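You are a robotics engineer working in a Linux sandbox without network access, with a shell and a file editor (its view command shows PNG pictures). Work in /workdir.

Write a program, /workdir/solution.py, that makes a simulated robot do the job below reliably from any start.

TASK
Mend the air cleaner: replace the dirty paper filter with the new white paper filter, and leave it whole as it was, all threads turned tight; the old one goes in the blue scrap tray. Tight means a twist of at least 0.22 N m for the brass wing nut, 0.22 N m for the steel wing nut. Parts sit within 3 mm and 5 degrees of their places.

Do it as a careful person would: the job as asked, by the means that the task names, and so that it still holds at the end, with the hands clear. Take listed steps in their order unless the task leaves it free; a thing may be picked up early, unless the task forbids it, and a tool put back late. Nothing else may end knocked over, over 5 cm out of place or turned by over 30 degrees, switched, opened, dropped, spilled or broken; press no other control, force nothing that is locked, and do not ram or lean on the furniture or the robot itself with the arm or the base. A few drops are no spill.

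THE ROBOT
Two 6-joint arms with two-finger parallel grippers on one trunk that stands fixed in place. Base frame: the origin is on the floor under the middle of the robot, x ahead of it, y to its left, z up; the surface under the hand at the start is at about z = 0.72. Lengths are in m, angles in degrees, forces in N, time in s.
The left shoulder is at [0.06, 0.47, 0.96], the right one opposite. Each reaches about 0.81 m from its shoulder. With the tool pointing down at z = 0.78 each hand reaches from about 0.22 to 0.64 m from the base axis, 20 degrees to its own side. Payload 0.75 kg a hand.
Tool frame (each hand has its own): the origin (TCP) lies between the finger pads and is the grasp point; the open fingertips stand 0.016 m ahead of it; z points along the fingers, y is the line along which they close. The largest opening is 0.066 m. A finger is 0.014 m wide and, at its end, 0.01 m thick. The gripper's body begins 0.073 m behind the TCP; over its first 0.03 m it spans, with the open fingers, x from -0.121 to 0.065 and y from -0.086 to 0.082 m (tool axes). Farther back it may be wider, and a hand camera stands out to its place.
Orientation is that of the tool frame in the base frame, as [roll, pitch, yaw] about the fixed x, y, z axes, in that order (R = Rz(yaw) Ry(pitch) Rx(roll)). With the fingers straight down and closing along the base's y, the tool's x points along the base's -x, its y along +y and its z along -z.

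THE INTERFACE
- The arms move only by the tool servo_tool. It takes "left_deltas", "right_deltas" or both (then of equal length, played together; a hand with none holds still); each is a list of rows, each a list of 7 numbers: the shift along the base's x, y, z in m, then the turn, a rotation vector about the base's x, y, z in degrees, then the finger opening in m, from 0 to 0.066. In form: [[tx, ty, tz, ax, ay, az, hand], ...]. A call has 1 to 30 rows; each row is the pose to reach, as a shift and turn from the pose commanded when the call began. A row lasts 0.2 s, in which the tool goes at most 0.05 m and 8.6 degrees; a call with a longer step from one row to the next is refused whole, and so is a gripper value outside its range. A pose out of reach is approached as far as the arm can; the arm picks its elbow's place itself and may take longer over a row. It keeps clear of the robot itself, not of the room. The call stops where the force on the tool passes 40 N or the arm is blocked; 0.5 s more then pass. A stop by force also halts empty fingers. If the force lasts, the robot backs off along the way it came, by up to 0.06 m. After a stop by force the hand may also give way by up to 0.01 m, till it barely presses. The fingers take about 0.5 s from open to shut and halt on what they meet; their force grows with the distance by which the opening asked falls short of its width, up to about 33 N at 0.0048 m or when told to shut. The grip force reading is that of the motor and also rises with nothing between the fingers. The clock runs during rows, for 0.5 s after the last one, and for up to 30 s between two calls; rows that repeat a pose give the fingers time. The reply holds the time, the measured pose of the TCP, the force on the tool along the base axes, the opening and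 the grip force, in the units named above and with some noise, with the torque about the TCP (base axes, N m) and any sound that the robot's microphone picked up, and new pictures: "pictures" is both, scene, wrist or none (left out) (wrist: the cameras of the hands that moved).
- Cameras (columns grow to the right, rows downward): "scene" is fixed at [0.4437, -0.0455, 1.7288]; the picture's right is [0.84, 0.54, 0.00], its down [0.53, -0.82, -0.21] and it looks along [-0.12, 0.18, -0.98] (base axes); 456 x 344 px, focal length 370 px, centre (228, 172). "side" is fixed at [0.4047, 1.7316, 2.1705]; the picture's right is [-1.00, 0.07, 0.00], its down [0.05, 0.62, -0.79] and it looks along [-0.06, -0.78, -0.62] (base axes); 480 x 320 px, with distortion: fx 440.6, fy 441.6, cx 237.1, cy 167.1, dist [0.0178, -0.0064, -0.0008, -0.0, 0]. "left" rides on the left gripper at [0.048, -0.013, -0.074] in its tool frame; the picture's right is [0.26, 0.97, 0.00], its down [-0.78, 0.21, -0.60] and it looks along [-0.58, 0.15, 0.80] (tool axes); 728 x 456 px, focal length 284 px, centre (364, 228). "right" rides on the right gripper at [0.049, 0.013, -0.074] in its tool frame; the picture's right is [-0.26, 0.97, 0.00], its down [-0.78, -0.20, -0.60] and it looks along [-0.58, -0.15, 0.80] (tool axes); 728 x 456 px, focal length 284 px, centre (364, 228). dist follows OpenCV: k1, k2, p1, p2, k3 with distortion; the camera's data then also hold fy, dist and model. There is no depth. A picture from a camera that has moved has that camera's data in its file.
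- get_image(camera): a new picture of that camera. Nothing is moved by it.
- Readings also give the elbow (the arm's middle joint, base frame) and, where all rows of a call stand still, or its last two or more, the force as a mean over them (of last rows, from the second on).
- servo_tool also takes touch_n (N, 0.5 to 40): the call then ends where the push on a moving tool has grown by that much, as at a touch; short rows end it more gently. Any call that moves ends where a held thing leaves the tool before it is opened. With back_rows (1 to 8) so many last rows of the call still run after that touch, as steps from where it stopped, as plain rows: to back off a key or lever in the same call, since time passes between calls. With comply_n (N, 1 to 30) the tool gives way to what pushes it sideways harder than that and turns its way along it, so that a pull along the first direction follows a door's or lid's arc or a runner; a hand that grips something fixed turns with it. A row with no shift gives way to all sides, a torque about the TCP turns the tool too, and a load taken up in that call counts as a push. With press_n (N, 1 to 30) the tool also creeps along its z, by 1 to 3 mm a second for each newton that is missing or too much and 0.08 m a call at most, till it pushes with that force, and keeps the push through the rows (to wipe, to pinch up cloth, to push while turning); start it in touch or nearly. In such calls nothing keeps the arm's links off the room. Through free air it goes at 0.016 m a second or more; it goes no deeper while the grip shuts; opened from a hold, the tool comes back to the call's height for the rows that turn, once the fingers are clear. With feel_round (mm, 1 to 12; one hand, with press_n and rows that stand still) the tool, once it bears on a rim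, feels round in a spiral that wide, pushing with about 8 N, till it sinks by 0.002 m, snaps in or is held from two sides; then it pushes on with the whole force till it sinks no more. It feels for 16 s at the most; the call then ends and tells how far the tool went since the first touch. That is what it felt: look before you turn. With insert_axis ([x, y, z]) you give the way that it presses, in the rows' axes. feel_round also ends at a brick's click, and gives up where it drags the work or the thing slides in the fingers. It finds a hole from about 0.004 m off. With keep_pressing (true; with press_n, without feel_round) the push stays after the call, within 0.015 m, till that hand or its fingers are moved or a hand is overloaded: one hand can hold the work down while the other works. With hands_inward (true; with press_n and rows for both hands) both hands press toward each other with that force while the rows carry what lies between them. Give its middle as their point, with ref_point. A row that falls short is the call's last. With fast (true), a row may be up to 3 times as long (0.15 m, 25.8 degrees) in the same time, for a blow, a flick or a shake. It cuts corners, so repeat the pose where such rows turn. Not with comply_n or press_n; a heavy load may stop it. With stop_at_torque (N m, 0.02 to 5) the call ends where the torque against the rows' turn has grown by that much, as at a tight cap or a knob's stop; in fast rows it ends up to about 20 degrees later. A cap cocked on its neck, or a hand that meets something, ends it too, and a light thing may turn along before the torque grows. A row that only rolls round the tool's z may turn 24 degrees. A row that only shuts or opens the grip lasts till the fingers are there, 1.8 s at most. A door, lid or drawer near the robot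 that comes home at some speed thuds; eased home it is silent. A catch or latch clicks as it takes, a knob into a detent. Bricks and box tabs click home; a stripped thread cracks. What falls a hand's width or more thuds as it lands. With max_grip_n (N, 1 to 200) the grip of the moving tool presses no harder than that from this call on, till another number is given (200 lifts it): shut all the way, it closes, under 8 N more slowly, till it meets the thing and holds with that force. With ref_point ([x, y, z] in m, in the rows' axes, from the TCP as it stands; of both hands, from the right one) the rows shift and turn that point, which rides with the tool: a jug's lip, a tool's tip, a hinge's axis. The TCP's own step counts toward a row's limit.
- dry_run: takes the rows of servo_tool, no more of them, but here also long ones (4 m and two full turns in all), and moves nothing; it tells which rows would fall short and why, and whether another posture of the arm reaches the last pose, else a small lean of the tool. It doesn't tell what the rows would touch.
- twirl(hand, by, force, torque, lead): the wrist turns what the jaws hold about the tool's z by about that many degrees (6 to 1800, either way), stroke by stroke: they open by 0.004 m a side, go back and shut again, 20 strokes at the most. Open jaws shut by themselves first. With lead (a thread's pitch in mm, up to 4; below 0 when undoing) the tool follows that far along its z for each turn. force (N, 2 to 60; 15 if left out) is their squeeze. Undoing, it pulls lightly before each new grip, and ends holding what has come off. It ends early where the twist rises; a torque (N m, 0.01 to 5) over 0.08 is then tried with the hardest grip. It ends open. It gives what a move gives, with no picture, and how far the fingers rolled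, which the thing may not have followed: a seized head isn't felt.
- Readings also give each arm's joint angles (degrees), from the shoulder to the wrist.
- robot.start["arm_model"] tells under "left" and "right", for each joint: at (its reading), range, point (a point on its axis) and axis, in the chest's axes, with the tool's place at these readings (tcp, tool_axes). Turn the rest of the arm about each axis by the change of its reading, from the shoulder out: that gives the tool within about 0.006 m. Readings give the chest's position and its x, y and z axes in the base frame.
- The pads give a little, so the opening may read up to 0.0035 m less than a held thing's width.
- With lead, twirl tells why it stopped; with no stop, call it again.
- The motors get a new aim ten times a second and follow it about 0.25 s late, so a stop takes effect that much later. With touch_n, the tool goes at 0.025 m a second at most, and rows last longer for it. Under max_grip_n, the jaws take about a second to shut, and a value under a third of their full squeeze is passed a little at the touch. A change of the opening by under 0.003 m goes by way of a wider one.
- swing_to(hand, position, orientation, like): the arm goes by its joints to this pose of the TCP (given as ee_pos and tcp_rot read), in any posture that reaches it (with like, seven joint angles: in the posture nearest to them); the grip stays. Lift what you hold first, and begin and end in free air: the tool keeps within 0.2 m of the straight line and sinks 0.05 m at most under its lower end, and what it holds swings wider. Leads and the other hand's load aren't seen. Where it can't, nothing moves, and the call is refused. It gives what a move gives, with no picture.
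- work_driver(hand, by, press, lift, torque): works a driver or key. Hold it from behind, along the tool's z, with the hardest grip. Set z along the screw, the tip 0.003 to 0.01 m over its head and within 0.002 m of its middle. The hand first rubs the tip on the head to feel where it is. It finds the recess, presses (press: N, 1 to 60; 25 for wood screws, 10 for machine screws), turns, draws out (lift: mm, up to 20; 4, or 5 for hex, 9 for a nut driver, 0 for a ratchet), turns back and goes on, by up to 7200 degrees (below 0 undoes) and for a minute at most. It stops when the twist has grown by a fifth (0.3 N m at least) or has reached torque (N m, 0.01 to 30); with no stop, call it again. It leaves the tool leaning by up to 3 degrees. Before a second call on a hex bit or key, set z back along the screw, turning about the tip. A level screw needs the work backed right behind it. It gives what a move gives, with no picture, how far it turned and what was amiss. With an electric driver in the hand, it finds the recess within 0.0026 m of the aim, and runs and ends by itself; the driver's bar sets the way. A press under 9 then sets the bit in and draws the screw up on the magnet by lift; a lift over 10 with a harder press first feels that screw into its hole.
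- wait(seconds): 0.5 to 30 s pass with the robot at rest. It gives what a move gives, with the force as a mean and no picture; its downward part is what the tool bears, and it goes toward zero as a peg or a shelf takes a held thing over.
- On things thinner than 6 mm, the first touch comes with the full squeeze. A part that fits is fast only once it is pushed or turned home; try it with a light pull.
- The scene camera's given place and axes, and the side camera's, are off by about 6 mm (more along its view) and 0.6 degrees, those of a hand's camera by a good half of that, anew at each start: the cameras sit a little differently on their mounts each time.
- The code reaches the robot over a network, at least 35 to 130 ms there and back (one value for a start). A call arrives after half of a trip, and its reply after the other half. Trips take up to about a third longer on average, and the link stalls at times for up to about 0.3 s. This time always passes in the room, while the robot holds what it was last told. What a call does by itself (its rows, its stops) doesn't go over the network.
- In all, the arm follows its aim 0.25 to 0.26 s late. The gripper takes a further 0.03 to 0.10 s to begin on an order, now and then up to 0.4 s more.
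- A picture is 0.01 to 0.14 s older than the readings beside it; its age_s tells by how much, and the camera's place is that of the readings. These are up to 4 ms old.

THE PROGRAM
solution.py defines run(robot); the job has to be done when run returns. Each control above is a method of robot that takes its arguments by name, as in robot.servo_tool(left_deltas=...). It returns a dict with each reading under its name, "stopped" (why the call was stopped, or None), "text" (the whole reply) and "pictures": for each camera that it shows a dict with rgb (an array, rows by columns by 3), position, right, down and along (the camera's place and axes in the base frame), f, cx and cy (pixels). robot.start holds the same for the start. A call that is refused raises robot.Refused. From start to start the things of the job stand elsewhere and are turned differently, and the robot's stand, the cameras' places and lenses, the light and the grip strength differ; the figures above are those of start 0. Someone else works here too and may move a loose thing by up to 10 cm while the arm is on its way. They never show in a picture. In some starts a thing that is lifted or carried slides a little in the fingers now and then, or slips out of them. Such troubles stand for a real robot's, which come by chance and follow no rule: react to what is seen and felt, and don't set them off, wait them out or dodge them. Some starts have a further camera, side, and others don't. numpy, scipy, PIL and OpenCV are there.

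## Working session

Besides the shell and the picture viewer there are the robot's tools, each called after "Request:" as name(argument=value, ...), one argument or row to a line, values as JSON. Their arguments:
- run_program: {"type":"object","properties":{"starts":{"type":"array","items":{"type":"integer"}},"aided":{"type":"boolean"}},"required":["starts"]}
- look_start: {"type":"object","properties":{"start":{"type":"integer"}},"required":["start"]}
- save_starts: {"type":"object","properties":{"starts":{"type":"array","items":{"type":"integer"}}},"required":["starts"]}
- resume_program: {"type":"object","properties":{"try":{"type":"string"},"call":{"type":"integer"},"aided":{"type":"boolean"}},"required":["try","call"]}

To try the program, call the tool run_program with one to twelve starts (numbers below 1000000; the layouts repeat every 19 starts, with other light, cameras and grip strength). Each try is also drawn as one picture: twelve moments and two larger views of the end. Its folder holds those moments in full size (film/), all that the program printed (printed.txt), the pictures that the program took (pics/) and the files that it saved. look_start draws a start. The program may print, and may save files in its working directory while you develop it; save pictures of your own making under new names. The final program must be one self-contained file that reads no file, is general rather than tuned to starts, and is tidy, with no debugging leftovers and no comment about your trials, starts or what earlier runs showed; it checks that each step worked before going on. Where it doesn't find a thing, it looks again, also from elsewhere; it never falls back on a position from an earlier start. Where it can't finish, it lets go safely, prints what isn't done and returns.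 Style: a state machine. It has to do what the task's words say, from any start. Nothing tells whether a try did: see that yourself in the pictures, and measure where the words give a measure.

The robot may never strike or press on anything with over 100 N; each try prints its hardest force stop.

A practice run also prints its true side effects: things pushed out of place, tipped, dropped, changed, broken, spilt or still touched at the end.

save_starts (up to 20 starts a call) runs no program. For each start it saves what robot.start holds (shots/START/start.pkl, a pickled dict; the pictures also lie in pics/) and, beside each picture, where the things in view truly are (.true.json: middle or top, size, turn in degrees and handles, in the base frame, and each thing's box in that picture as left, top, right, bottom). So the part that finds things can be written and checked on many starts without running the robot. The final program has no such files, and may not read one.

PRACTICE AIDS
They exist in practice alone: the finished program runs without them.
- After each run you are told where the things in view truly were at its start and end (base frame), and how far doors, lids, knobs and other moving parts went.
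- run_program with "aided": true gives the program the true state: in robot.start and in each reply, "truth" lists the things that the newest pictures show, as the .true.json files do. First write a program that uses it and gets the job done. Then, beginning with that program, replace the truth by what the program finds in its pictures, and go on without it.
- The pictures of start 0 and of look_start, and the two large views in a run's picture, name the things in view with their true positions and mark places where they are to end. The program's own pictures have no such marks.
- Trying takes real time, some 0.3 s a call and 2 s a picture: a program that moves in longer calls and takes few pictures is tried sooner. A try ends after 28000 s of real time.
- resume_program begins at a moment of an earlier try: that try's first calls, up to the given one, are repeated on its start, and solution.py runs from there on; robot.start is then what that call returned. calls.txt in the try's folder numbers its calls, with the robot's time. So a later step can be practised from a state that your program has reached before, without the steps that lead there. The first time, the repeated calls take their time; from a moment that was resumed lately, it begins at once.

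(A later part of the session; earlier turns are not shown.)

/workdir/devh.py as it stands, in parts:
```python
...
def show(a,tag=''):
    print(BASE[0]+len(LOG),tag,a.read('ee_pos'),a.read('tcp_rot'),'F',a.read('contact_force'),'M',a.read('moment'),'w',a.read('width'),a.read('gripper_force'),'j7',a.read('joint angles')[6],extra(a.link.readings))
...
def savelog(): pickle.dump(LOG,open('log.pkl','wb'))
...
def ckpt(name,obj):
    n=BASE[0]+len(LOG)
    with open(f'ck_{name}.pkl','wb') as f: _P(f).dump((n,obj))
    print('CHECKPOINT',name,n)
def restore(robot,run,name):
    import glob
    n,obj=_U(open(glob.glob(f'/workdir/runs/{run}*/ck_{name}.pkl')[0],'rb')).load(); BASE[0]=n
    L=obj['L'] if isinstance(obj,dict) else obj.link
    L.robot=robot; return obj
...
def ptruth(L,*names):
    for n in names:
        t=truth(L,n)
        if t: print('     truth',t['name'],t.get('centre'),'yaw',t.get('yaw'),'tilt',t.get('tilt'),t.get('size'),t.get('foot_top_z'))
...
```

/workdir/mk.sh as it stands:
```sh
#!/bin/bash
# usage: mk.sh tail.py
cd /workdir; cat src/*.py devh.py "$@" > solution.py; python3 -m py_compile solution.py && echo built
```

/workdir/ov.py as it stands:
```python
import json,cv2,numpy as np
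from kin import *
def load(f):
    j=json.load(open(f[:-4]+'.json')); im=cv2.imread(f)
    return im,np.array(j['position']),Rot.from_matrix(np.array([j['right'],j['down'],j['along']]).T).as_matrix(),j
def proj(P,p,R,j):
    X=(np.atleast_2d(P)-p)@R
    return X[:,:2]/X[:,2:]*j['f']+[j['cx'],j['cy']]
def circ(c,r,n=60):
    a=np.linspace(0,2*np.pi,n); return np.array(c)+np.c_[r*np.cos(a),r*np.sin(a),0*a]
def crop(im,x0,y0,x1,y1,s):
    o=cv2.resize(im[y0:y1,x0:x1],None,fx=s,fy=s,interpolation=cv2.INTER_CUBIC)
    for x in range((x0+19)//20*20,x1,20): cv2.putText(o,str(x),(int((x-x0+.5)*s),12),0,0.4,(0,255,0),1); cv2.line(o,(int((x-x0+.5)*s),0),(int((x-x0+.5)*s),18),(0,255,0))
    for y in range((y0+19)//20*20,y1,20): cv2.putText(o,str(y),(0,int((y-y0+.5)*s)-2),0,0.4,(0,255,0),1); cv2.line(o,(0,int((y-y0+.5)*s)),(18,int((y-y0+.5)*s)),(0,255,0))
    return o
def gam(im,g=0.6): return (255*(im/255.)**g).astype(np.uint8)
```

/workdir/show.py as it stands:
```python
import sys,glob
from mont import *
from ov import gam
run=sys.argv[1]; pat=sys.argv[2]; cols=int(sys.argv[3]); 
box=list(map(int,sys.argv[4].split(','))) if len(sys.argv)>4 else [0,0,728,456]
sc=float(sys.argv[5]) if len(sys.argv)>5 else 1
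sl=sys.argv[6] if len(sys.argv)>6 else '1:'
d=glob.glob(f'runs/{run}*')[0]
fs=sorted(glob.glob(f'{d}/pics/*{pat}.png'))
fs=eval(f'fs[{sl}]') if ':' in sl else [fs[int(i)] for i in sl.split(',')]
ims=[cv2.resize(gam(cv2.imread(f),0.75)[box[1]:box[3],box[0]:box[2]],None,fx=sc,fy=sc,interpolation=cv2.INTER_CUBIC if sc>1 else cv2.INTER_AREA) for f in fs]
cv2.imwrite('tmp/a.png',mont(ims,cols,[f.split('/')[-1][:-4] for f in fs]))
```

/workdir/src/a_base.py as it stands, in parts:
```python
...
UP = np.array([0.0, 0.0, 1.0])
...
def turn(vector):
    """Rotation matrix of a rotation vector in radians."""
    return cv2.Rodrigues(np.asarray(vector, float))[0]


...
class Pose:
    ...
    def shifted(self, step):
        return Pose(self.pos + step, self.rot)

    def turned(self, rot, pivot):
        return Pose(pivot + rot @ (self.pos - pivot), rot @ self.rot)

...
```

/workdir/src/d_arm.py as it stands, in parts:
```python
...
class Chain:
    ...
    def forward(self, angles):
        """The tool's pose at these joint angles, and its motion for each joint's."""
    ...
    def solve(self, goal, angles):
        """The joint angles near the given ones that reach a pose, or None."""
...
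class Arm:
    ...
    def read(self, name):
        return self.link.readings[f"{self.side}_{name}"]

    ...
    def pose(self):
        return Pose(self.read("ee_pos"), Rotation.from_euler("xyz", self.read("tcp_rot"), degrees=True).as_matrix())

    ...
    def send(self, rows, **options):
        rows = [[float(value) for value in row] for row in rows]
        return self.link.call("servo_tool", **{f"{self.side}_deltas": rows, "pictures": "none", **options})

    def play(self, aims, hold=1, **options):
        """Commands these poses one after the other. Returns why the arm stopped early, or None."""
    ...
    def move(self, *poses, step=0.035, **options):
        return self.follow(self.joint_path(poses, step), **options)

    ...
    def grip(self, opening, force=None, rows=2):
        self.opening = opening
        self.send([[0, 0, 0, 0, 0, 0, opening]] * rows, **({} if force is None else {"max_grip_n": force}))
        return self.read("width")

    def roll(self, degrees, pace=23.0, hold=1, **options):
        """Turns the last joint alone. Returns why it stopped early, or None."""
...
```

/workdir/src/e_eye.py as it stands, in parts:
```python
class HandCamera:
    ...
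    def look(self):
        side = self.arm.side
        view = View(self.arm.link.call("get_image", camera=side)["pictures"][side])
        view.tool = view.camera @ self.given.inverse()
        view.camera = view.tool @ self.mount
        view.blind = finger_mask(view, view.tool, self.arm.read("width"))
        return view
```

Request:
run_program(
  starts=[9],
  aided=true,
)

```text
start 9: the program ran to its end; ended at 77 s after 50 calls; force stops 0; side effects: none; picture: runs/012_start9/film.png
truly, at the start (base frame, m): white paper filter middle [0.396, 0.347, 0.75], turned 94.0 degrees; air cleaner cover middle [0.405, 0.15, 0.837], turned -90.0 degrees; steel wing nut middle [0.405, 0.15, 0.897], turned -90.0 degrees; scrap top [0.4, -0.05, 0.724], turned -90.0 degrees; blue scrap tray middle [0.4, -0.05, 0.735], turned -90.0 degrees; air cleaner base middle [0.405, 0.15, 0.81], turned -90.0 degrees; torch middle [0.645, -0.18, 0.742], turned -90.0 degrees
truly, at the end (base frame, m): white paper filter middle [0.396, 0.347, 0.75], turned 94.0 degrees; air cleaner cover middle [0.406, 0.15, 0.837], turned 97.0 degrees; steel wing nut middle [0.405, 0.15, 0.9], turned 69.0 degrees; scrap top [0.4, -0.05, 0.724], turned -90.0 degrees; air cleaner base middle [0.405, 0.15, 0.81], turned -90.0 degrees; blue scrap tray middle [0.4, -0.05, 0.735], turned -90.0 degrees; torch middle [0.645, -0.18, 0.742], turned -90.0 degrees
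] M [0.28, 0.24, -0.14] w 0.0365 17.0 j7 174.8 
     truth steel wing nut [0.405, 0.15, 0.898] yaw 41.0 tilt 0 [0.037, 0.015, 0.018] [0.889, 0.907]
     truth air cleaner cover [0.405, 0.15, 0.837] yaw -90.0 tilt 0 [0.081, 0.081, 0.102] [0.786, 0.888]
26 grip [0.4058, 0.1489, 0.9036] [178.5, -1.4, 131.9] F [-2.3, 0.7, 2.1] M [-0.09, -0.03, -0.06] w 0.0361 17.4 j7 -4.1 
27 roll [0.405, 0.1499, 0.9039] [-179.3, 1.8, -48.3] F [2.3, -4.7, 6.1] M [0.04, 0.37, -0.04] w 0.0361 17.1 j7 175.2 
     truth steel wing nut [0.405, 0.15, 0.899] yaw -140.0 tilt 0 [0.037, 0.015, 0.018] [0.89, 0.908]
     truth air cleaner cover [0.406, 0.15, 0.837] yaw -89.0 tilt 0 [0.081, 0.081, 0.102] [0.786, 0.888]
31 grip [0.4062, 0.1487, 0.9037] [178.5, -1.4, 131.9] F [-3.5, 1.4, 0.0] M [-0.23, -0.11, 0.06] w 0.0363 17.7 j7 -4.1 
32 roll [0.4052, 0.1499, 0.9037] [-179.3, 1.8, -48.5] F [-2.3, -0.5, 3.9] M [0.05, 0.22, -0.06] w 0.0363 17.6 j7 174.9 
     truth steel wing nut [0.405, 0.15, 0.899] yaw 40.0 tilt 0 [0.037, 0.015, 0.018] [0.89, 0.908]
     truth air cleaner cover [0.406, 0.15, 0.837] yaw -89.0 tilt 0 [0.081, 0.081, 0.102] [0.786, 0.888]
36 grip [0.4058, 0.149, 0.9036] [178.5, -1.5, 131.9] F [2.8, -5.3, 4.6] M [0.09, 0.39, 0.01] w 0.0365 18.0 j7 -4.1 
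37 roll [0.4054, 0.1495, 0.9037] [-179.2, 1.5, -48.6] F [3.2, -5.8, 9.4] M [0.3, 0.21, -0.06] w 0.0365 17.6 j7 174.9 
     truth steel wing nut [0.405, 0.15, 0.9] yaw -141.0 tilt 0 [0.037, 0.015, 0.018] [0.891, 0.909]
     truth air cleaner cover [0.406, 0.149, 0.837] yaw -88.0 tilt 0 [0.081, 0.081, 0.102] [0.786, 0.888]
41 grip [0.4059, 0.1493, 0.9037] [178.5, -1.4, 132.0] F [3.1, -5.2, 8.3] M [0.1, 0.37, 0.06] w 0.0364 17.4 j7 -4.0 
42 roll [0.4056, 0.1496, 0.9038] [-179.3, 1.7, -48.6] F [4.6, -6.6, 8.8] M [0.22, 0.23, -0.03] w 0.0364 17.3 j7 174.8 
     truth steel wing nut [0.405, 0.15, 0.9] yaw 38.0 tilt 0 [0.037, 0.015, 0.018] [0.891, 0.909]
     truth air cleaner cover [0.406, 0.149, 0.837] yaw -88.0 tilt 0 [0.081, 0.081, 0.102] [0.786, 0.888]
46 grip [0.406, 0.149, 0.9028] [178.6, -1.4, 132.1] F [-1.5, -1.5, 1.7] M [-0.13, -0.07, 0.03] w 0.0374 17.4 j7 -4.0 
47 roll [0.4063, 0.1501, 0.9027] [-179.2, 1.6, -48.3] F [-1.8, 0.5, 1.3] M [0.14, 0.07, -0.06] w 0.0374 17.3 j7 175.1 
     truth steel wing nut [0.405, 0.15, 0.9] yaw 69.0 tilt 0 [0.037, 0.015, 0.018] [0.891, 0.909]
     truth air cleaner cover [0.406, 0.15, 0.837] yaw 97.0 tilt 0 [0.081, 0.081, 0.102] [0.786, 0.888]
CHECKPOINT b 50
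real 159.5668261051178 sim 76.6
```

```bash
cd /workdir; d=$(ls -d runs/* | tail -1); echo $d; cat $d/printed.txt | cut -c1-220; tail -2 $d/calls.txt | cut -c1-200
```

```text
runs/012_start9
[0.4085 0.1553 0.7193] [  1.3794   0.9085 -91.9687] {'knob': 0.925, 'knobfoot': 0.8, 'side': 0.4, 'flange': 0.9583333333333334, 'top': 0.9285714285714286, 'plate': 0.9111111111111111, 'all': 0.8691588785046729}
[0.4082 0.1549 0.7191] [  1.3485   0.934  -92.073 ] {'knob': 0.875, 'knobfoot': 0.6666666666666666, 'side': 0.35, 'flange': 0.9166666666666666, 'top': 0.9428571428571428, 'plate': 0.926829268292683, 'all': 0.847619047619
9  [0.4071, 0.1497, 0.9086] [178.5, 0.4, 177.9] F [1.3, -0.6, 3.6] M [0.14, 0.24, 0.04] w 0.0662 0.2 j7 41.5 
     truth steel wing nut [0.405, 0.15, 0.897] yaw -90.0 tilt 0 [0.037, 0.015, 0.018] [0.888, 0.906]
CHECKPOINT a 10
11 grip [0.4068, 0.1494, 0.9083] [178.4, 0.6, 177.9] F [-0.9, 1.8, 5.1] M [-0.06, 0.19, 0.03] w 0.0368 17.1 j7 41.8 
12 roll [0.4049, 0.1503, 0.9078] [-179.0, 1.3, -48.6] F [-4.3, 2.5, 8.0] M [0.07, -0.1, -0.09] w 0.0368 16.9 j7 175.0 left hand out of reach, approached as far as the arm can: row 7 (row 7: joint 6 at its end (1 is at th
     truth steel wing nut [0.405, 0.15, 0.897] yaw 43.0 tilt 0 [0.037, 0.015, 0.018] [0.888, 0.906]
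     truth air cleaner cover [0.405, 0.15, 0.837] yaw -90.0 tilt 0 [0.081, 0.081, 0.102] [0.786, 0.888]
16 grip [0.4061, 0.1488, 0.9059] [178.4, -1.0, 132.0] F [1.1, -3.9, 6.6] M [0.16, 0.34, 0.05] w 0.0365 17.0 j7 -4.0 
17 roll [0.4051, 0.15, 0.9059] [-179.2, 1.6, -48.3] F [-5.2, 2.4, 5.1] M [-0.2, -0.17, -0.12] w 0.0365 17.3 j7 175.1 
     truth steel wing nut [0.405, 0.15, 0.898] yaw -138.0 tilt 0 [0.037, 0.015, 0.018] [0.889, 0.907]
     truth air cleaner cover [0.405, 0.15, 0.837] yaw -90.0 tilt 0 [0.081, 0.081, 0.102] [0.786, 0.888]
21 grip [0.4063, 0.1483, 0.9045] [178.5, -1.1, 132.0] F [0.7, -3.0, 4.7] M [0.1, 0.25, 0.05] w 0.0364 17.8 j7 -4.0 
22 roll [0.4049, 0.1503, 0.9046] [-179.4, 1.9, -48.5] F [0.8, -4.0, 7.7] M [0.28, 0.24, -0.14] w 0.0365 17.0 j7 174.8 
     truth steel wing nut [0.405, 0.15, 0.898] yaw 41.0 tilt 0 [0.037, 0.015, 0.018] [0.889, 0.907]
     truth air cleaner cover [0.405, 0.15, 0.837] yaw -90.0 tilt 0 [0.081, 0.081, 0.102] [0.786, 0.888]
26 grip [0.4058, 0.1489, 0.9036] [178.5, -1.4, 131.9] F [-2.3, 0.7, 2.1] M [-0.09, -0.03, -0.06] w 0.0361 17.4 j7 -4.1 
27 roll [0.405, 0.1499, 0.9039] [-179.3, 1.8, -48.3] F [2.3, -4.7, 6.1] M [0.04, 0.37, -0.04] w 0.0361 17.1 j7 175.2 
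     truth steel wing nut [0.405, 0.15, 0.899] yaw -140.0 tilt 0 [0.037, 0.015, 0.018] [0.89, 0.908]
     truth air cleaner cover [0.406, 0.15, 0.837] yaw -89.0 tilt 0 [0.081, 0.081, 0.102] [0.786, 0.888]
31 grip [0.4062, 0.1487, 0.9037] [178.5, -1.4, 131.9] F [-3.5, 1.4, 0.0] M [-0.23, -0.11, 0.06] w 0.0363 17.7 j7 -4.1 
32 roll [0.4052, 0.1499, 0.9037] [-179.3, 1.8, -48.5] F [-2.3, -0.5, 3.9] M [0.05, 0.22, -0.06] w 0.0363 17.6 j7 174.9 
     truth steel wing nut [0.405, 0.15, 0.899] yaw 40.0 tilt 0 [0.037, 0.015, 0.018] [0.89, 0.908]
     truth air cleaner cover [0.406, 0.15, 0.837] yaw -89.0 tilt 0 [0.081, 0.081, 0.102] [0.786, 0.888]
36 grip [0.4058, 0.149, 0.9036] [178.5, -1.5, 131.9] F [2.8, -5.3, 4.6] M [0.09, 0.39, 0.01] w 0.0365 18.0 j7 -4.1 
37 roll [0.4054, 0.1495, 0.9037] [-179.2, 1.5, -48.6] F [3.2, -5.8, 9.4] M [0.3, 0.21, -0.06] w 0.0365 17.6 j7 174.9 
     truth steel wing nut [0.405, 0.15, 0.9] yaw -141.0 tilt 0 [0.037, 0.015, 0.018] [0.891, 0.909]
     truth air cleaner cover [0.406, 0.149, 0.837] yaw -88.0 tilt 0 [0.081, 0.081, 0.102] [0.786, 0.888]
41 grip [0.4059, 0.1493, 0.9037] [178.5, -1.4, 132.0] F [3.1, -5.2, 8.3] M [0.1, 0.37, 0.06] w 0.0364 17.4 j7 -4.0 
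42 roll [0.4056, 0.1496, 0.9038] [-179.3, 1.7, -48.6] F [4.6, -6.6, 8.8] M [0.22, 0.23, -0.03] w 0.0364 17.3 j7 174.8 
     truth steel wing nut [0.405, 0.15, 0.9] yaw 38.0 tilt 0 [0.037, 0.015, 0.018] [0.891, 0.909]
     truth air cleaner cover [0.406, 0.149, 0.837] yaw -88.0 tilt 0 [0.081, 0.081, 0.102] [0.786, 0.888]
46 grip [0.406, 0.149, 0.9028] [178.6, -1.4, 132.1] F [-1.5, -1.5, 1.7] M [-0.13, -0.07, 0.03] w 0.0374 17.4 j7 -4.0 
47 roll [0.4063, 0.1501, 0.9027] [-179.2, 1.6, -48.3] F [-1.8, 0.5, 1.3] M [0.14, 0.07, -0.06] w 0.0374 17.3 j7 175.1 
     truth steel wing nut [0.405, 0.15, 0.9] yaw 69.0 tilt 0 [0.037, 0.015, 0.018] [0.891, 0.909]
     truth air cleaner cover [0.406, 0.15, 0.837] yaw 97.0 tilt 0 [0.081, 0.081, 0.102] [0.786, 0.888]
CHECKPOINT b 50
real 159.5668261051178 sim 76.6
49 76.6 s servo_tool
50 76.7 s get_image
```

```bash
cd /workdir; cat > t/scr.py <<'EOF'
def relax(a,goal=None):
    q=a.angles if goal is None else a.chain.solve(goal,a.angles)
    a.play([a.chain.forward(q+a.lag.mean(0))[0]],hold=0)
def stroke(a,deg,shift=np.zeros(3),force=20,back=180,opening=0.046,**k):
    """open, go back, shut, turn; deg>0 loosens (j7 up)"""
    ax=-a.aim.axis; rows=[[0,0,0,0,0,0,opening]]; b=-np.sign(deg)*back
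    n=int(np.ceil(abs(b)/23))
    rows+=[[0,0,0,*(ax*b*(i+1)/n),opening] for i in range(n)]
    rows+=[[*shift,*(ax*b),opening],[*shift,*(ax*b),0.0]]
    n=int(np.ceil(abs(deg)/23))
    rows+=[[*shift,*(ax*(b+deg*(i+1)/n)),0.0] for i in range(n)]
    o=a.send(rows,max_grip_n=force,**k); a.opening=0.0
    a.aim=a.aim.turned(turn(ax*np.radians(b+deg)),a.aim.pos).shifted(shift)
    return o
def pull(a,d=0.004):
    p=a.pose; keep=a.aim
    a.move(p.shifted(UP*d),learn=False); rise=(a.pose.pos-p.pos)[2]
    return rise,keep
EOF
cat > t/t3.py <<'EOF'
def run(robot):
    D=restore(robot,'012','a'); L,a,cam,S=D['L'],D['a'],D['cam'],D['S']; t0=time.time()
    print(np.degrees(a.lag)); relax(a); z0=a.pose.pos[2]
    shift=np.zeros(3)
    for k in range(30):
        stroke(a,180,shift); show(a,'stroke %d'%k)
        shift=UP*(0.0005+0.5*(z0+0.0005*(k+1)-a.pose.pos[2]))
        if k%4==3: cam.look(); ptruth(L,'steel')
        if k>=6:
            ckpt('s%d'%k,D)
            rise,keep=pull(a); print('   rise',rise,a.read('contact_force'))
            if rise>0.0025: break
            a.play([keep],hold=0)
    cam.look(); ptruth(L,'steel')
    a.move(a.pose.shifted(UP*0.01)); cam.look(); ptruth(L,'steel')
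    ckpt('b',D)
    print('real',time.time()-t0,'sim',L.readings['time_s']); savelog()
EOF
./mk.sh t/scr.py t/t3.py; cat > last.sh <<'EOF'
#!/bin/bash
cd /workdir; d=$(ls -d runs/* | tail -1); echo $d; cut -c1-${1:-200} $d/printed.txt
EOF
chmod +x last.sh
```

```text
built
```

Request:
resume_program(
  try="012_start9",
  call=10,
  aided=true,
)

```text
start 9: the program ran to its end; ended at 57 s after 13 calls; force stops 0; side effects: none; picture: runs/013_start9/film.png
truly, at the start (base frame, m): white paper filter middle [0.396, 0.347, 0.75], turned 94.0 degrees; air cleaner cover middle [0.405, 0.15, 0.837], turned -90.0 degrees; steel wing nut middle [0.405, 0.15, 0.897], turned -90.0 degrees; scrap top [0.4, -0.05, 0.724], turned -90.0 degrees; blue scrap tray middle [0.4, -0.05, 0.735], turned -90.0 degrees; air cleaner base middle [0.405, 0.15, 0.81], turned -90.0 degrees; torch middle [0.645, -0.18, 0.742], turned -90.0 degrees
truly, at the end (base frame, m): white paper filter middle [0.396, 0.347, 0.75], turned 94.0 degrees; air cleaner cover middle [0.405, 0.15, 0.837], turned -90.0 degrees; steel wing nut middle [0.405, 0.15, 0.9], turned -1.0 degrees; scrap top [0.4, -0.05, 0.724], turned -90.0 degrees; air cleaner base middle [0.405, 0.15, 0.81], turned -90.0 degrees; blue scrap tray middle [0.4, -0.05, 0.735], turned -90.0 degrees; torch middle [0.645, -0.18, 0.742], turned -90.0 degrees
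[[-0.2539 -2.249  -0.867  -0.3371 -0.1217 -0.179 ]
 [ 0.1089 -0.2393 -0.172   0.1249  0.3749 -0.0419]]
12 stroke 0 [0.4041, 0.1492, 0.9089] [178.2, -0.3, 176.9] F [-2.5, -0.6, 2.3] M [0.07, 0.26, -0.02] w 0.0363 17.6 j7 40.7 
13 stroke 1 [0.4039, 0.1493, 0.9092] [178.2, -0.4, 176.9] F [-2.0, 0.3, 1.3] M [0.13, 0.29, 0.0] w 0.0364 17.0 j7 40.6 
14 stroke 2 [0.4043, 0.1494, 0.9098] [178.2, -0.2, 176.9] F [-3.8, 1.3, 0.1] M [0.02, 0.16, -0.05] w 0.0362 17.3 j7 40.7 
15 stroke 3 [0.405, 0.1492, 0.9104] [178.3, -0.1, 176.9] F [-2.9, 0.7, 0.4] M [0.04, 0.23, -0.04] w 0.0359 15.7 j7 40.6 
     truth steel wing nut [0.405, 0.15, 0.899] yaw -107.0 tilt 0 [0.037, 0.015, 0.018] [0.89, 0.908]
17 stroke 4 [0.4034, 0.1496, 0.9107] [178.2, -0.4, 176.8] F [-5.0, 2.3, 0.0] M [0.19, 0.22, -0.06] w 0.0131 16.1 j7 40.6 
18 stroke 5 [0.4045, 0.1493, 0.9117] [178.3, -0.2, 177.0] F [2.8, -5.1, 7.0] M [0.19, 0.46, 0.01] w 0.013 19.2 j7 40.8 
19 stroke 6 [0.4044, 0.1495, 0.9125] [178.3, -0.2, 176.8] F [-5.1, 2.8, 0.2] M [0.23, 0.26, -0.06] w 0.013 18.3 j7 40.5 
CHECKPOINT s6 19
   rise 0.0027000000000000357 [-0.3, -1.1, -6.7]
     truth steel wing nut [0.405, 0.15, 0.9] yaw 12.0 tilt 0 [0.037, 0.015, 0.018] [0.891, 0.909]
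     truth steel wing nut [0.405, 0.15, 0.9] yaw -1.0 tilt 0 [0.037, 0.015, 0.018] [0.891, 0.909]
CHECKPOINT b 23
real 84.36007142066956 sim 57.3
```

```bash
cd /workdir; ./last.sh 170 | head -42
```

```text
runs/013_start9
[[-0.2539 -2.249  -0.867  -0.3371 -0.1217 -0.179 ]
 [ 0.1089 -0.2393 -0.172   0.1249  0.3749 -0.0419]]
12 stroke 0 [0.4041, 0.1492, 0.9089] [178.2, -0.3, 176.9] F [-2.5, -0.6, 2.3] M [0.07, 0.26, -0.02] w 0.0363 17.6 j7 40.7 
13 stroke 1 [0.4039, 0.1493, 0.9092] [178.2, -0.4, 176.9] F [-2.0, 0.3, 1.3] M [0.13, 0.29, 0.0] w 0.0364 17.0 j7 40.6 
14 stroke 2 [0.4043, 0.1494, 0.9098] [178.2, -0.2, 176.9] F [-3.8, 1.3, 0.1] M [0.02, 0.16, -0.05] w 0.0362 17.3 j7 40.7 
15 stroke 3 [0.405, 0.1492, 0.9104] [178.3, -0.1, 176.9] F [-2.9, 0.7, 0.4] M [0.04, 0.23, -0.04] w 0.0359 15.7 j7 40.6 
     truth steel wing nut [0.405, 0.15, 0.899] yaw -107.0 tilt 0 [0.037, 0.015, 0.018] [0.89, 0.908]
17 stroke 4 [0.4034, 0.1496, 0.9107] [178.2, -0.4, 176.8] F [-5.0, 2.3, 0.0] M [0.19, 0.22, -0.06] w 0.0131 16.1 j7 40.6 
18 stroke 5 [0.4045, 0.1493, 0.9117] [178.3, -0.2, 177.0] F [2.8, -5.1, 7.0] M [0.19, 0.46, 0.01] w 0.013 19.2 j7 40.8 
19 stroke 6 [0.4044, 0.1495, 0.9125] [178.3, -0.2, 176.8] F [-5.1, 2.8, 0.2] M [0.23, 0.26, -0.06] w 0.013 18.3 j7 40.5 
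CHECKPOINT s6 19
   rise 0.0027000000000000357 [-0.3, -1.1, -6.7]
     truth steel wing nut [0.405, 0.15, 0.9] yaw 12.0 tilt 0 [0.037, 0.015, 0.018] [0.891, 0.909]
     truth steel wing nut [0.405, 0.15, 0.9] yaw -1.0 tilt 0 [0.037, 0.015, 0.018] [0.891, 0.909]
CHECKPOINT b 23
real 84.36007142066956 sim 57.3
```

```bash
cd /workdir; sed -i 's/rows+=\[\[\*shift,\*(ax\*b),opening\],\[\*shift,\*(ax\*b),0.0\]\]/rows+=[[*shift,*(ax*b),opening]]*2+[[*shift,*(ax*b),0.0]]/' t/scr.py; grep -n "shift,\*(ax\*b)" t/scr.py; sed -i 's/if k%4==3/if k%3==2/' t/t3.py; ./mk.sh t/scr.py t/t3.py
```

```text
9:    rows+=[[*shift,*(ax*b),opening]]*2+[[*shift,*(ax*b),0.0]]
built
```

Request:
resume_program(
  try="012_start9",
  call=10,
  aided=true,
)

```text
start 9: the program crashed; ended at 45 s after 10 calls; force stops 0; side effects: none; picture: runs/014_start9/film.png
truly, at the start (base frame, m): white paper filter middle [0.396, 0.347, 0.75], turned 94.0 degrees; air cleaner cover middle [0.405, 0.15, 0.837], turned -90.0 degrees; steel wing nut middle [0.405, 0.15, 0.897], turned -90.0 degrees; scrap top [0.4, -0.05, 0.724], turned -90.0 degrees; blue scrap tray middle [0.4, -0.05, 0.735], turned -90.0 degrees; air cleaner base middle [0.405, 0.15, 0.81], turned -90.0 degrees; torch middle [0.645, -0.18, 0.742], turned -90.0 degrees
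truly, at the end (base frame, m): white paper filter middle [0.396, 0.347, 0.75], turned 94.0 degrees; air cleaner cover middle [0.405, 0.15, 0.837], turned -90.0 degrees; steel wing nut middle [0.405, 0.15, 0.899], turned -88.0 degrees; scrap top [0.4, -0.05, 0.724], turned -90.0 degrees; air cleaner base middle [0.405, 0.15, 0.81], turned -90.0 degrees; blue scrap tray middle [0.4, -0.05, 0.735], turned -90.0 degrees; torch middle [0.645, -0.18, 0.742], turned -90.0 degrees
[[-0.2539 -2.249  -0.867  -0.3371 -0.1217 -0.179 ]
 [ 0.1089 -0.2393 -0.172   0.1249  0.3749 -0.0419]]
12 stroke 0 [0.4041, 0.149, 0.909] [178.3, -0.4, 177.3] F [1.1, -3.8, 4.7] M [0.17, 0.37, -0.04] w 0.0365 17.3 j7 41.0 
13 stroke 1 [0.4039, 0.1491, 0.9093] [178.3, -0.5, 177.0] F [-0.6, -2.8, 2.6] M [0.2, 0.38, -0.04] w 0.0364 17.7 j7 40.6 
14 stroke 2 [0.4044, 0.1495, 0.9099] [178.2, -0.2, 176.9] F [-8.4, 4.9, 0.3] M [0.01, 0.08, -0.07] w 0.0366 17.8 j7 40.6 
     truth steel wing nut [0.405, 0.15, 0.898] yaw 83.0 tilt 0 [0.037, 0.015, 0.018] [0.889, 0.907]
16 stroke 3 [0.4046, 0.1495, 0.9102] [178.3, -0.2, 177.0] F [-3.8, 1.9, 0.3] M [0.06, 0.24, -0.01] w 0.0363 17.2 j7 40.8 
17 stroke 4 [0.4063, 0.1511, 0.9106] [-179.4, -1.7, 71.2] F [-0.3, -0.1, 0.5] M [0.15, 0.29, -0.02] w 0.0136 13.8 j7 -65.2 stopped in row 17 (left hand): the held thing left the tool; the commanded pose is now the measured one
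18 stroke 5 [0.4068, 0.1514, 0.9048] [-177.6, 0.5, -39.4] F [6.5, -7.1, 0.3] M [0.15, 0.23, 0.06] w 0.0462 0.1 j7 -175.1 left hand out of reach, approached as far as the arm can: row 7 (row 7: joint 6 at its end (1 is at the shoulder); short by 0.002 m and 24.0 degrees)
     truth steel wing nut [0.405, 0.15, 0.899] yaw -88.0 tilt 0 [0.037, 0.015, 0.018] [0.89, 0.908]
20 stroke 6 [0.4067, 0.1514, 0.9049] [-177.6, 0.5, -39.5] F [3.5, -3.2, -1.4] M [-0.01, 0.11, 0.03] w 0.0462 0.2 j7 -175.2 left hand out of reach, approached as far as the arm can: row 2 (row 2: joint 6 at its end (1 is at the shoulder); short by 0.001 m and 22.0 degrees)
CHECKPOINT s6 20
Traceback (most recent call last):
  File "solution.py", line 638, in run
    rise,keep=pull(a); print('   rise',rise,a.read('contact_force'))
              ~~~~^^^
  File "solution.py", line 626, in pull
    a.move(p.shifted(UP*d),learn=False); rise=(a.pose.pos-p.pos)[2]
    ~~~~~~^^^^^^^^^^^^^^^^^^^^^^^^^^^^^
  File "solution.py", line 461, in move
    return self.follow(self.joint_path(poses, step), **options)
                       ~~~~~~~~~~~~~~~^^^^^^^^^^^^^
  File "solution.py", line 455, in joint_path
    raise Trouble(f"the {self.side} arm cannot reach {np.round(pose.pos, 3)}")
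<run_path>.Trouble: the left arm cannot reach [0.407 0.151 0.909]
```

```bash
cd /workdir; ./last.sh 170 | head -62
```

```text
runs/014_start9
[[-0.2539 -2.249  -0.867  -0.3371 -0.1217 -0.179 ]
 [ 0.1089 -0.2393 -0.172   0.1249  0.3749 -0.0419]]
12 stroke 0 [0.4041, 0.149, 0.909] [178.3, -0.4, 177.3] F [1.1, -3.8, 4.7] M [0.17, 0.37, -0.04] w 0.0365 17.3 j7 41.0 
13 stroke 1 [0.4039, 0.1491, 0.9093] [178.3, -0.5, 177.0] F [-0.6, -2.8, 2.6] M [0.2, 0.38, -0.04] w 0.0364 17.7 j7 40.6 
14 stroke 2 [0.4044, 0.1495, 0.9099] [178.2, -0.2, 176.9] F [-8.4, 4.9, 0.3] M [0.01, 0.08, -0.07] w 0.0366 17.8 j7 40.6 
     truth steel wing nut [0.405, 0.15, 0.898] yaw 83.0 tilt 0 [0.037, 0.015, 0.018] [0.889, 0.907]
16 stroke 3 [0.4046, 0.1495, 0.9102] [178.3, -0.2, 177.0] F [-3.8, 1.9, 0.3] M [0.06, 0.24, -0.01] w 0.0363 17.2 j7 40.8 
17 stroke 4 [0.4063, 0.1511, 0.9106] [-179.4, -1.7, 71.2] F [-0.3, -0.1, 0.5] M [0.15, 0.29, -0.02] w 0.0136 13.8 j7 -65.2 stopped in row 17 (left hand): the held thing l
18 stroke 5 [0.4068, 0.1514, 0.9048] [-177.6, 0.5, -39.4] F [6.5, -7.1, 0.3] M [0.15, 0.23, 0.06] w 0.0462 0.1 j7 -175.1 left hand out of reach, approached as far as the 
     truth steel wing nut [0.405, 0.15, 0.899] yaw -88.0 tilt 0 [0.037, 0.015, 0.018] [0.89, 0.908]
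20 stroke 6 [0.4067, 0.1514, 0.9049] [-177.6, 0.5, -39.5] F [3.5, -3.2, -1.4] M [-0.01, 0.11, 0.03] w 0.0462 0.2 j7 -175.2 left hand out of reach, approached as far as th
CHECKPOINT s6 20
Traceback (most recent call last):
  File "solution.py", line 638, in run
    rise,keep=pull(a); print('   rise',rise,a.read('contact_force'))
              ~~~~^^^
  File "solution.py", line 626, in pull
    a.move(p.shifted(UP*d),learn=False); rise=(a.pose.pos-p.pos)[2]
    ~~~~~~^^^^^^^^^^^^^^^^^^^^^^^^^^^^^
  File "solution.py", line 461, in move
    return self.follow(self.joint_path(poses, step), **options)
                       ~~~~~~~~~~~~~~~^^^^^^^^^^^^^
  File "solution.py", line 455, in joint_path
    raise Trouble(f"the {self.side} arm cannot reach {np.round(pose.pos, 3)}")
<run_path>.Trouble: the left arm cannot reach [0.407 0.151 0.909]
```

```bash
cd /workdir; sed -i 's/\[\[\*shift,\*(ax\*b),opening\]\]\*2/[[*shift,*(ax*b),opening]]/' t/scr.py
cat > t/t3.py <<'EOF'
def run(robot):
    D=restore(robot,'012','a'); L,a,cam,S=D['L'],D['a'],D['cam'],D['S']; t0=time.time()
    a.move(a.pose.shifted([-0.0016,0,-0.002])); relax(a); z0=a.pose.pos[2]; show(a)
    a.roll(90); a.grip(0,200); show(a,'boss'); cam.look()
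    for i in range(5):
        a.roll(-4,hold=1); show(a,'lag %.2f'%np.degrees(a.aim_angles-a.angles)[5])
    cam.look(); ptruth(L,'steel')
    a.roll(-160); show(a); cam.look(); ptruth(L,'steel')
    shift=np.zeros(3)
    for k in range(1,30):
        o=stroke(a,180,shift); show(a,'stroke %d'%k)
        if o['stopped']: break
        shift=UP*(0.0005+0.5*(z0+0.0005*(k+1)-a.pose.pos[2]))
        if k%3==2: cam.look(); ptruth(L,'steel')
        if k>=6:
            ckpt('s%d'%k,D)
            rise,keep=pull(a); print('   rise',rise,a.read('contact_force'))
            if rise>0.0025: break
            a.play([keep],hold=0)
    cam.look(); ptruth(L,'steel')
    a.move(a.pose.shifted(UP*0.01)); cam.look(); ptruth(L,'steel')
    ckpt('b',D)
    print('real',time.time()-t0,'sim',L.readings['time_s']); savelog()
EOF
./mk.sh t/scr.py t/t3.py
```

```text
built
```

Request:
resume_program(
  try="012_start9",
  call=10,
  aided=true,
)

```text
start 9: the program ran to its end; ended at 84 s after 32 calls; force stops 0; side effects: none; picture: runs/015_start9/film.png
truly, at the start (base frame, m): white paper filter middle [0.396, 0.347, 0.75], turned 94.0 degrees; air cleaner cover middle [0.405, 0.15, 0.837], turned -90.0 degrees; steel wing nut middle [0.405, 0.15, 0.897], turned -90.0 degrees; scrap top [0.4, -0.05, 0.724], turned -90.0 degrees; blue scrap tray middle [0.4, -0.05, 0.735], turned -90.0 degrees; air cleaner base middle [0.405, 0.15, 0.81], turned -90.0 degrees; torch middle [0.645, -0.18, 0.742], turned -90.0 degrees
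truly, at the end (base frame, m): white paper filter middle [0.396, 0.347, 0.75], turned 94.0 degrees; air cleaner cover middle [0.406, 0.15, 0.837], turned -90.0 degrees; steel wing nut middle [0.405, 0.15, 0.901], turned 89.0 degrees; scrap top [0.4, -0.05, 0.724], turned -90.0 degrees; air cleaner base middle [0.405, 0.15, 0.81], turned -90.0 degrees; blue scrap tray middle [0.4, -0.05, 0.735], turned -90.0 degrees; torch middle [0.645, -0.18, 0.742], turned -90.0 degrees
, 95.4] F [0.0, -0.1, -1.4] M [-0.1, 0.06, -0.07] w 0.0135 30.0 j7 -40.5 
18 lag 0.57 [0.4053, 0.1505, 0.9057] [179.2, -1.9, 98.9] F [3.3, -4.5, 1.9] M [0.39, 0.17, -0.1] w 0.0135 29.9 j7 -37.1 
19 lag 0.00 [0.4052, 0.1504, 0.9057] [179.1, -1.8, 103.5] F [0.0, -0.9, -0.2] M [-0.12, 0.06, -0.09] w 0.0135 29.8 j7 -32.4 
20 lag 0.18 [0.4051, 0.1504, 0.9058] [179.0, -1.8, 107.3] F [-4.8, 3.6, 0.0] M [-0.21, -0.08, -0.07] w 0.0135 30.6 j7 -28.6 
     truth steel wing nut [0.405, 0.15, 0.897] yaw -71.0 tilt 0 [0.037, 0.015, 0.018] [0.888, 0.906]
22  [0.4055, 0.1479, 0.9062] [-179.5, 1.6, -93.1] F [1.0, -3.5, -0.4] M [0.15, 0.19, -0.09] w 0.0135 29.7 j7 131.0 
     truth steel wing nut [0.405, 0.15, 0.897] yaw 88.0 tilt 0 [0.037, 0.015, 0.018] [0.888, 0.906]
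24 stroke 1 [0.4056, 0.1492, 0.9066] [-179.6, 1.7, -93.1] F [2.4, -1.7, 1.3] M [-0.06, 0.08, -0.04] w 0.0139 17.3 j7 130.9 
25 stroke 2 [0.4056, 0.1492, 0.907] [-179.5, 1.7, -93.3] F [-1.9, -0.8, 0.0] M [-0.15, -0.04, -0.05] w 0.0138 17.2 j7 130.8 
     truth steel wing nut [0.405, 0.15, 0.898] yaw 83.0 tilt 0 [0.037, 0.015, 0.018] [0.889, 0.907]
27 stroke 3 [0.4056, 0.1494, 0.9071] [-179.5, 1.7, -93.2] F [-4.2, 2.0, -0.1] M [-0.12, -0.02, -0.02] w 0.0133 16.1 j7 130.8 
28 stroke 4 [0.4057, 0.1489, 0.9079] [-179.4, 1.7, -92.7] F [0.6, 0.7, -0.5] M [-0.05, 0.01, -0.08] w 0.0132 19.6 j7 131.3 
29 stroke 5 [0.4056, 0.1487, 0.9084] [-179.5, 1.6, -93.3] F [-1.6, 1.0, -0.7] M [0.05, 0.25, -0.01] w 0.0132 19.2 j7 130.7 
     truth steel wing nut [0.405, 0.15, 0.9] yaw -114.0 tilt 0 [0.037, 0.015, 0.018] [0.891, 0.909]
31 stroke 6 [0.4056, 0.1485, 0.9085] [-179.4, 1.5, -93.1] F [4.3, -3.6, 0.5] M [0.11, 0.32, 0.01] w 0.0133 18.8 j7 130.9 
CHECKPOINT s6 31
   rise 0.0020000000000000018 [-0.8, -1.9, -12.2]
34 stroke 7 [0.4057, 0.1486, 0.9093] [-179.4, 1.6, -93.4] F [0.9, -2.4, -1.2] M [0.02, 0.22, -0.02] w 0.0132 19.7 j7 130.7 
CHECKPOINT s7 34
   rise 0.0020999999999999908 [-1.1, 1.0, -13.0]
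37 stroke 8 [0.4056, 0.1487, 0.9105] [-179.4, 1.6, -93.5] F [-5.6, 3.9, 0.5] M [-0.02, 0.04, -0.04] w 0.0133 19.5 j7 130.5 
     truth steel wing nut [0.405, 0.15, 0.901] yaw 65.0 tilt 0 [0.037, 0.015, 0.018] [0.892, 0.91]
CHECKPOINT s8 38
   rise 0.0030000000000000027 [-2.2, 1.9, -13.1]
     truth steel wing nut [0.405, 0.15, 0.901] yaw 66.0 tilt 0 [0.037, 0.015, 0.018] [0.892, 0.91]
     truth steel wing nut [0.405, 0.15, 0.901] yaw 89.0 tilt 0 [0.037, 0.015, 0.018] [0.892, 0.91]
CHECKPOINT b 42
real 144.18705582618713 sim 83.7
```

```bash
cd /workdir; ./last.sh 170 | head -32
```

```text
runs/015_start9
12  [0.4053, 0.1499, 0.9048] [178.1, 0.5, 177.5] F [-4.1, 3.9, -3.7] M [-0.2, -0.2, 0.03] w 0.0662 0.1 j7 41.6 
14 boss [0.4055, 0.1505, 0.9057] [179.6, -2.0, 87.8] F [-4.0, 3.3, 0.7] M [-0.23, -0.23, -0.03] w 0.0135 29.8 j7 -48.2 
16 lag 0.59 [0.4054, 0.1505, 0.9057] [179.5, -2.0, 90.9] F [-0.5, -1.3, -0.8] M [-0.05, 0.14, -0.07] w 0.0135 29.7 j7 -45.0 
17 lag 0.04 [0.4053, 0.1505, 0.9057] [179.3, -2.0, 95.4] F [0.0, -0.1, -1.4] M [-0.1, 0.06, -0.07] w 0.0135 30.0 j7 -40.5 
18 lag 0.57 [0.4053, 0.1505, 0.9057] [179.2, -1.9, 98.9] F [3.3, -4.5, 1.9] M [0.39, 0.17, -0.1] w 0.0135 29.9 j7 -37.1 
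19 lag 0.00 [0.4052, 0.1504, 0.9057] [179.1, -1.8, 103.5] F [0.0, -0.9, -0.2] M [-0.12, 0.06, -0.09] w 0.0135 29.8 j7 -32.4 
20 lag 0.18 [0.4051, 0.1504, 0.9058] [179.0, -1.8, 107.3] F [-4.8, 3.6, 0.0] M [-0.21, -0.08, -0.07] w 0.0135 30.6 j7 -28.6 
     truth steel wing nut [0.405, 0.15, 0.897] yaw -71.0 tilt 0 [0.037, 0.015, 0.018] [0.888, 0.906]
22  [0.4055, 0.1479, 0.9062] [-179.5, 1.6, -93.1] F [1.0, -3.5, -0.4] M [0.15, 0.19, -0.09] w 0.0135 29.7 j7 131.0 
     truth steel wing nut [0.405, 0.15, 0.897] yaw 88.0 tilt 0 [0.037, 0.015, 0.018] [0.888, 0.906]
24 stroke 1 [0.4056, 0.1492, 0.9066] [-179.6, 1.7, -93.1] F [2.4, -1.7, 1.3] M [-0.06, 0.08, -0.04] w 0.0139 17.3 j7 130.9 
25 stroke 2 [0.4056, 0.1492, 0.907] [-179.5, 1.7, -93.3] F [-1.9, -0.8, 0.0] M [-0.15, -0.04, -0.05] w 0.0138 17.2 j7 130.8 
     truth steel wing nut [0.405, 0.15, 0.898] yaw 83.0 tilt 0 [0.037, 0.015, 0.018] [0.889, 0.907]
27 stroke 3 [0.4056, 0.1494, 0.9071] [-179.5, 1.7, -93.2] F [-4.2, 2.0, -0.1] M [-0.12, -0.02, -0.02] w 0.0133 16.1 j7 130.8 
28 stroke 4 [0.4057, 0.1489, 0.9079] [-179.4, 1.7, -92.7] F [0.6, 0.7, -0.5] M [-0.05, 0.01, -0.08] w 0.0132 19.6 j7 131.3 
29 stroke 5 [0.4056, 0.1487, 0.9084] [-179.5, 1.6, -93.3] F [-1.6, 1.0, -0.7] M [0.05, 0.25, -0.01] w 0.0132 19.2 j7 130.7 
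     truth steel wing nut [0.405, 0.15, 0.9] yaw -114.0 tilt 0 [0.037, 0.015, 0.018] [0.891, 0.909]
31 stroke 6 [0.4056, 0.1485, 0.9085] [-179.4, 1.5, -93.1] F [4.3, -3.6, 0.5] M [0.11, 0.32, 0.01] w 0.0133 18.8 j7 130.9 
CHECKPOINT s6 31
   rise 0.0020000000000000018 [-0.8, -1.9, -12.2]
34 stroke 7 [0.4057, 0.1486, 0.9093] [-179.4, 1.6, -93.4] F [0.9, -2.4, -1.2] M [0.02, 0.22, -0.02] w 0.0132 19.7 j7 130.7 
CHECKPOINT s7 34
   rise 0.0020999999999999908 [-1.1, 1.0, -13.0]
37 stroke 8 [0.4056, 0.1487, 0.9105] [-179.4, 1.6, -93.5] F [-5.6, 3.9, 0.5] M [-0.02, 0.04, -0.04] w 0.0133 19.5 j7 130.5 
     truth steel wing nut [0.405, 0.15, 0.901] yaw 65.0 tilt 0 [0.037, 0.015, 0.018] [0.892, 0.91]
CHECKPOINT s8 38
   rise 0.0030000000000000027 [-2.2, 1.9, -13.1]
     truth steel wing nut [0.405, 0.15, 0.901] yaw 66.0 tilt 0 [0.037, 0.015, 0.018] [0.892, 0.91]
     truth steel wing nut [0.405, 0.15, 0.901] yaw 89.0 tilt 0 [0.037, 0.015, 0.018] [0.892, 0.91]
CHECKPOINT b 42
real 144.18705582618713 sim 83.7
```

```bash
cd /workdir; ls runs/015_start9/pics; python3 show.py 015 left 4 280,110,450,280 2.3 0:
```

```text
014_left.json
014_left.png
019_left.json
019_left.png
026_left.json
026_left.png
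029_left.json
029_left.png
034_left.json
034_left.png
041_left.json
041_left.png
052_left.json
052_left.png
054_left.json
054_left.png
056_left.json
056_left.png
```

View /workdir/tmp/a.png

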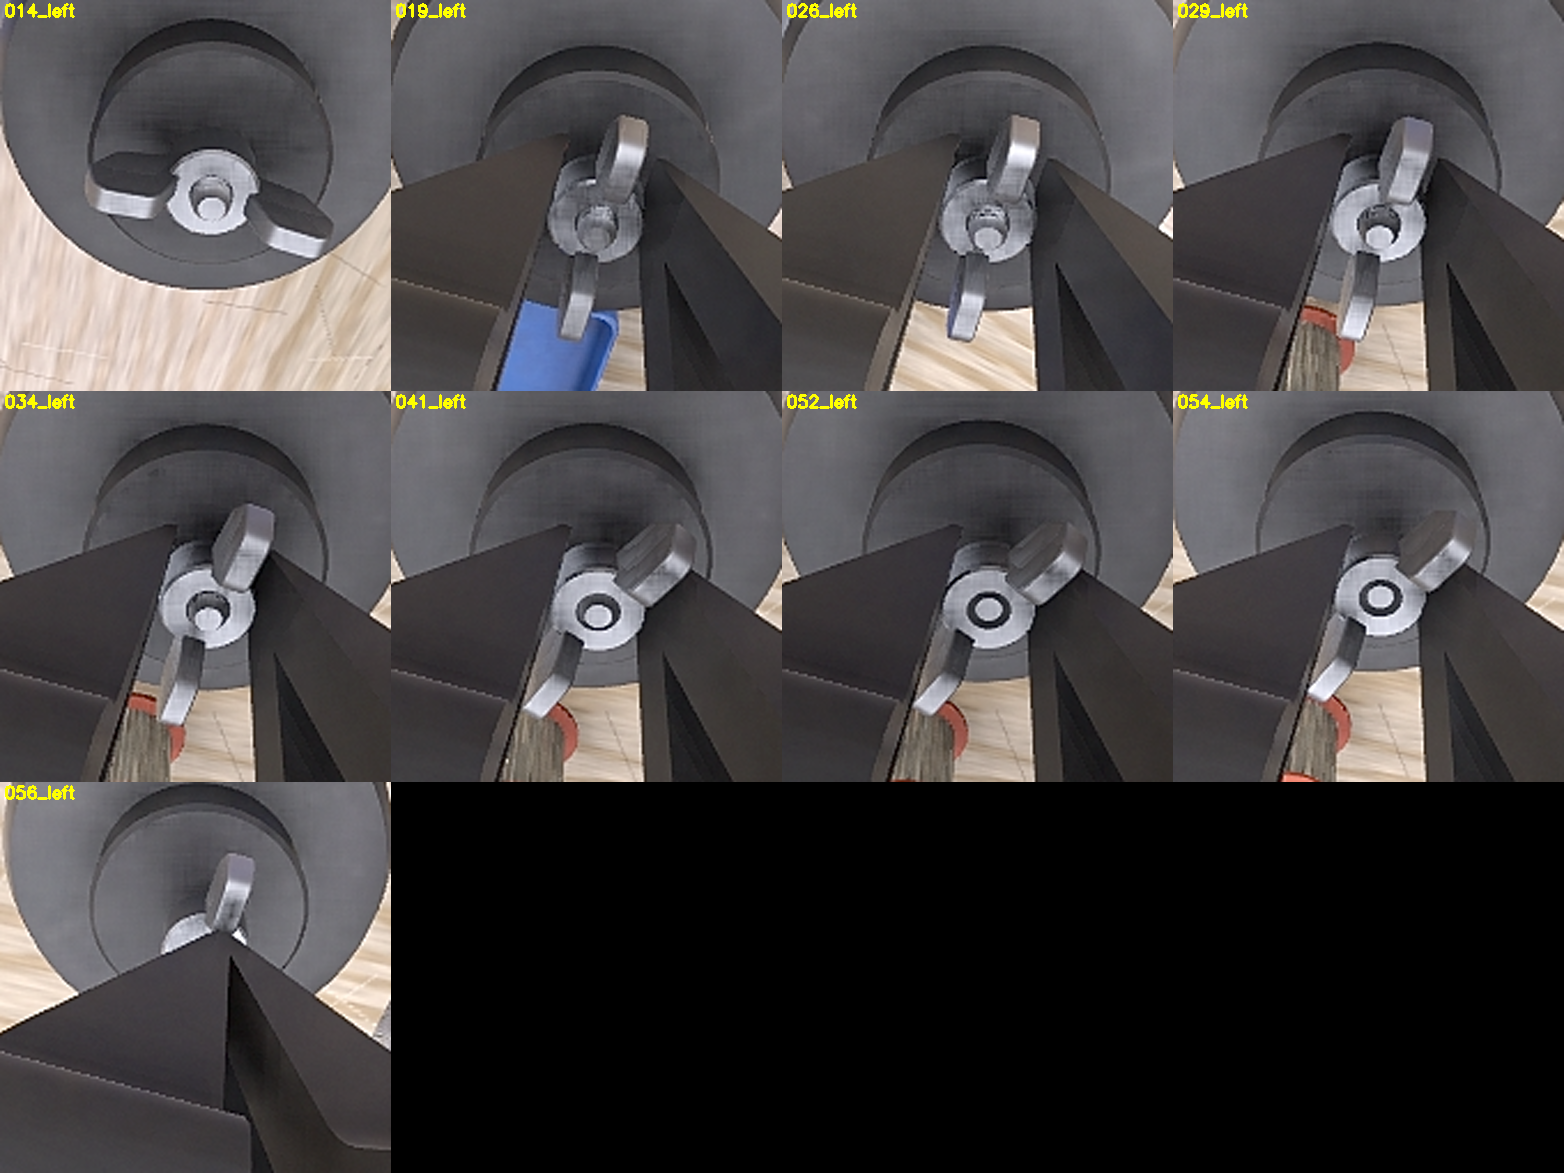

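```bash
cd /workdir; cat >> t/scr.py <<'EOF'
def fstroke(a,deg,shift=np.zeros(3),force=200,back=180,opening=0.046,nb=3,nf=4,hold=2,**k):
    ax=-a.aim.axis; rows=[[0,0,0,0,0,0,opening]]; b=-np.sign(deg)*back
    rows+=[[0,0,0,*(ax*b*(i+1)/nb),opening] for i in range(nb)]
    rows+=[[*shift,*(ax*b),opening]]*hold+[[*shift,*(ax*b),0.0]]
    rows+=[[*shift,*(ax*(b+deg*(i+1)/nf)),0.0] for i in range(nf)]
    o=a.send(rows,max_grip_n=force,fast=True,**k); a.opening=0.0
    a.aim=a.aim.turned(turn(ax*np.radians(b+deg)),a.aim.pos).shifted(shift)
    return o
EOF
cat > t/t3.py <<'EOF'
def run(robot):
    D=restore(robot,'015','s6'); L,a,cam,S=D['L'],D['a'],D['cam'],D['S']; t0=time.time()
    z0=0.9055
    shift=np.zeros(3); fast=True
    for k in range(7,30):
        t=L.readings['time_s']
        try: o=fstroke(a,180,shift) if fast else stroke(a,180,shift,200)
        except Trouble as e:
            print(e); fast=False; continue
        show(a,'stroke %d %.1f'%(k,o['time_s']-t))
        if o['stopped']: break
        shift=UP*(0.0005+0.5*(z0+0.0005*(k+1)-a.pose.pos[2]))
        if k%2==1: cam.look(); ptruth(L,'steel')
        ckpt('s%d'%k,D)
        if a.read('width')<0.012: break
    cam.look(); ptruth(L,'steel')
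    print('real',time.time()-t0,'sim',L.readings['time_s']); savelog()
EOF
./mk.sh t/scr.py t/t3.py
```

```text
built
```

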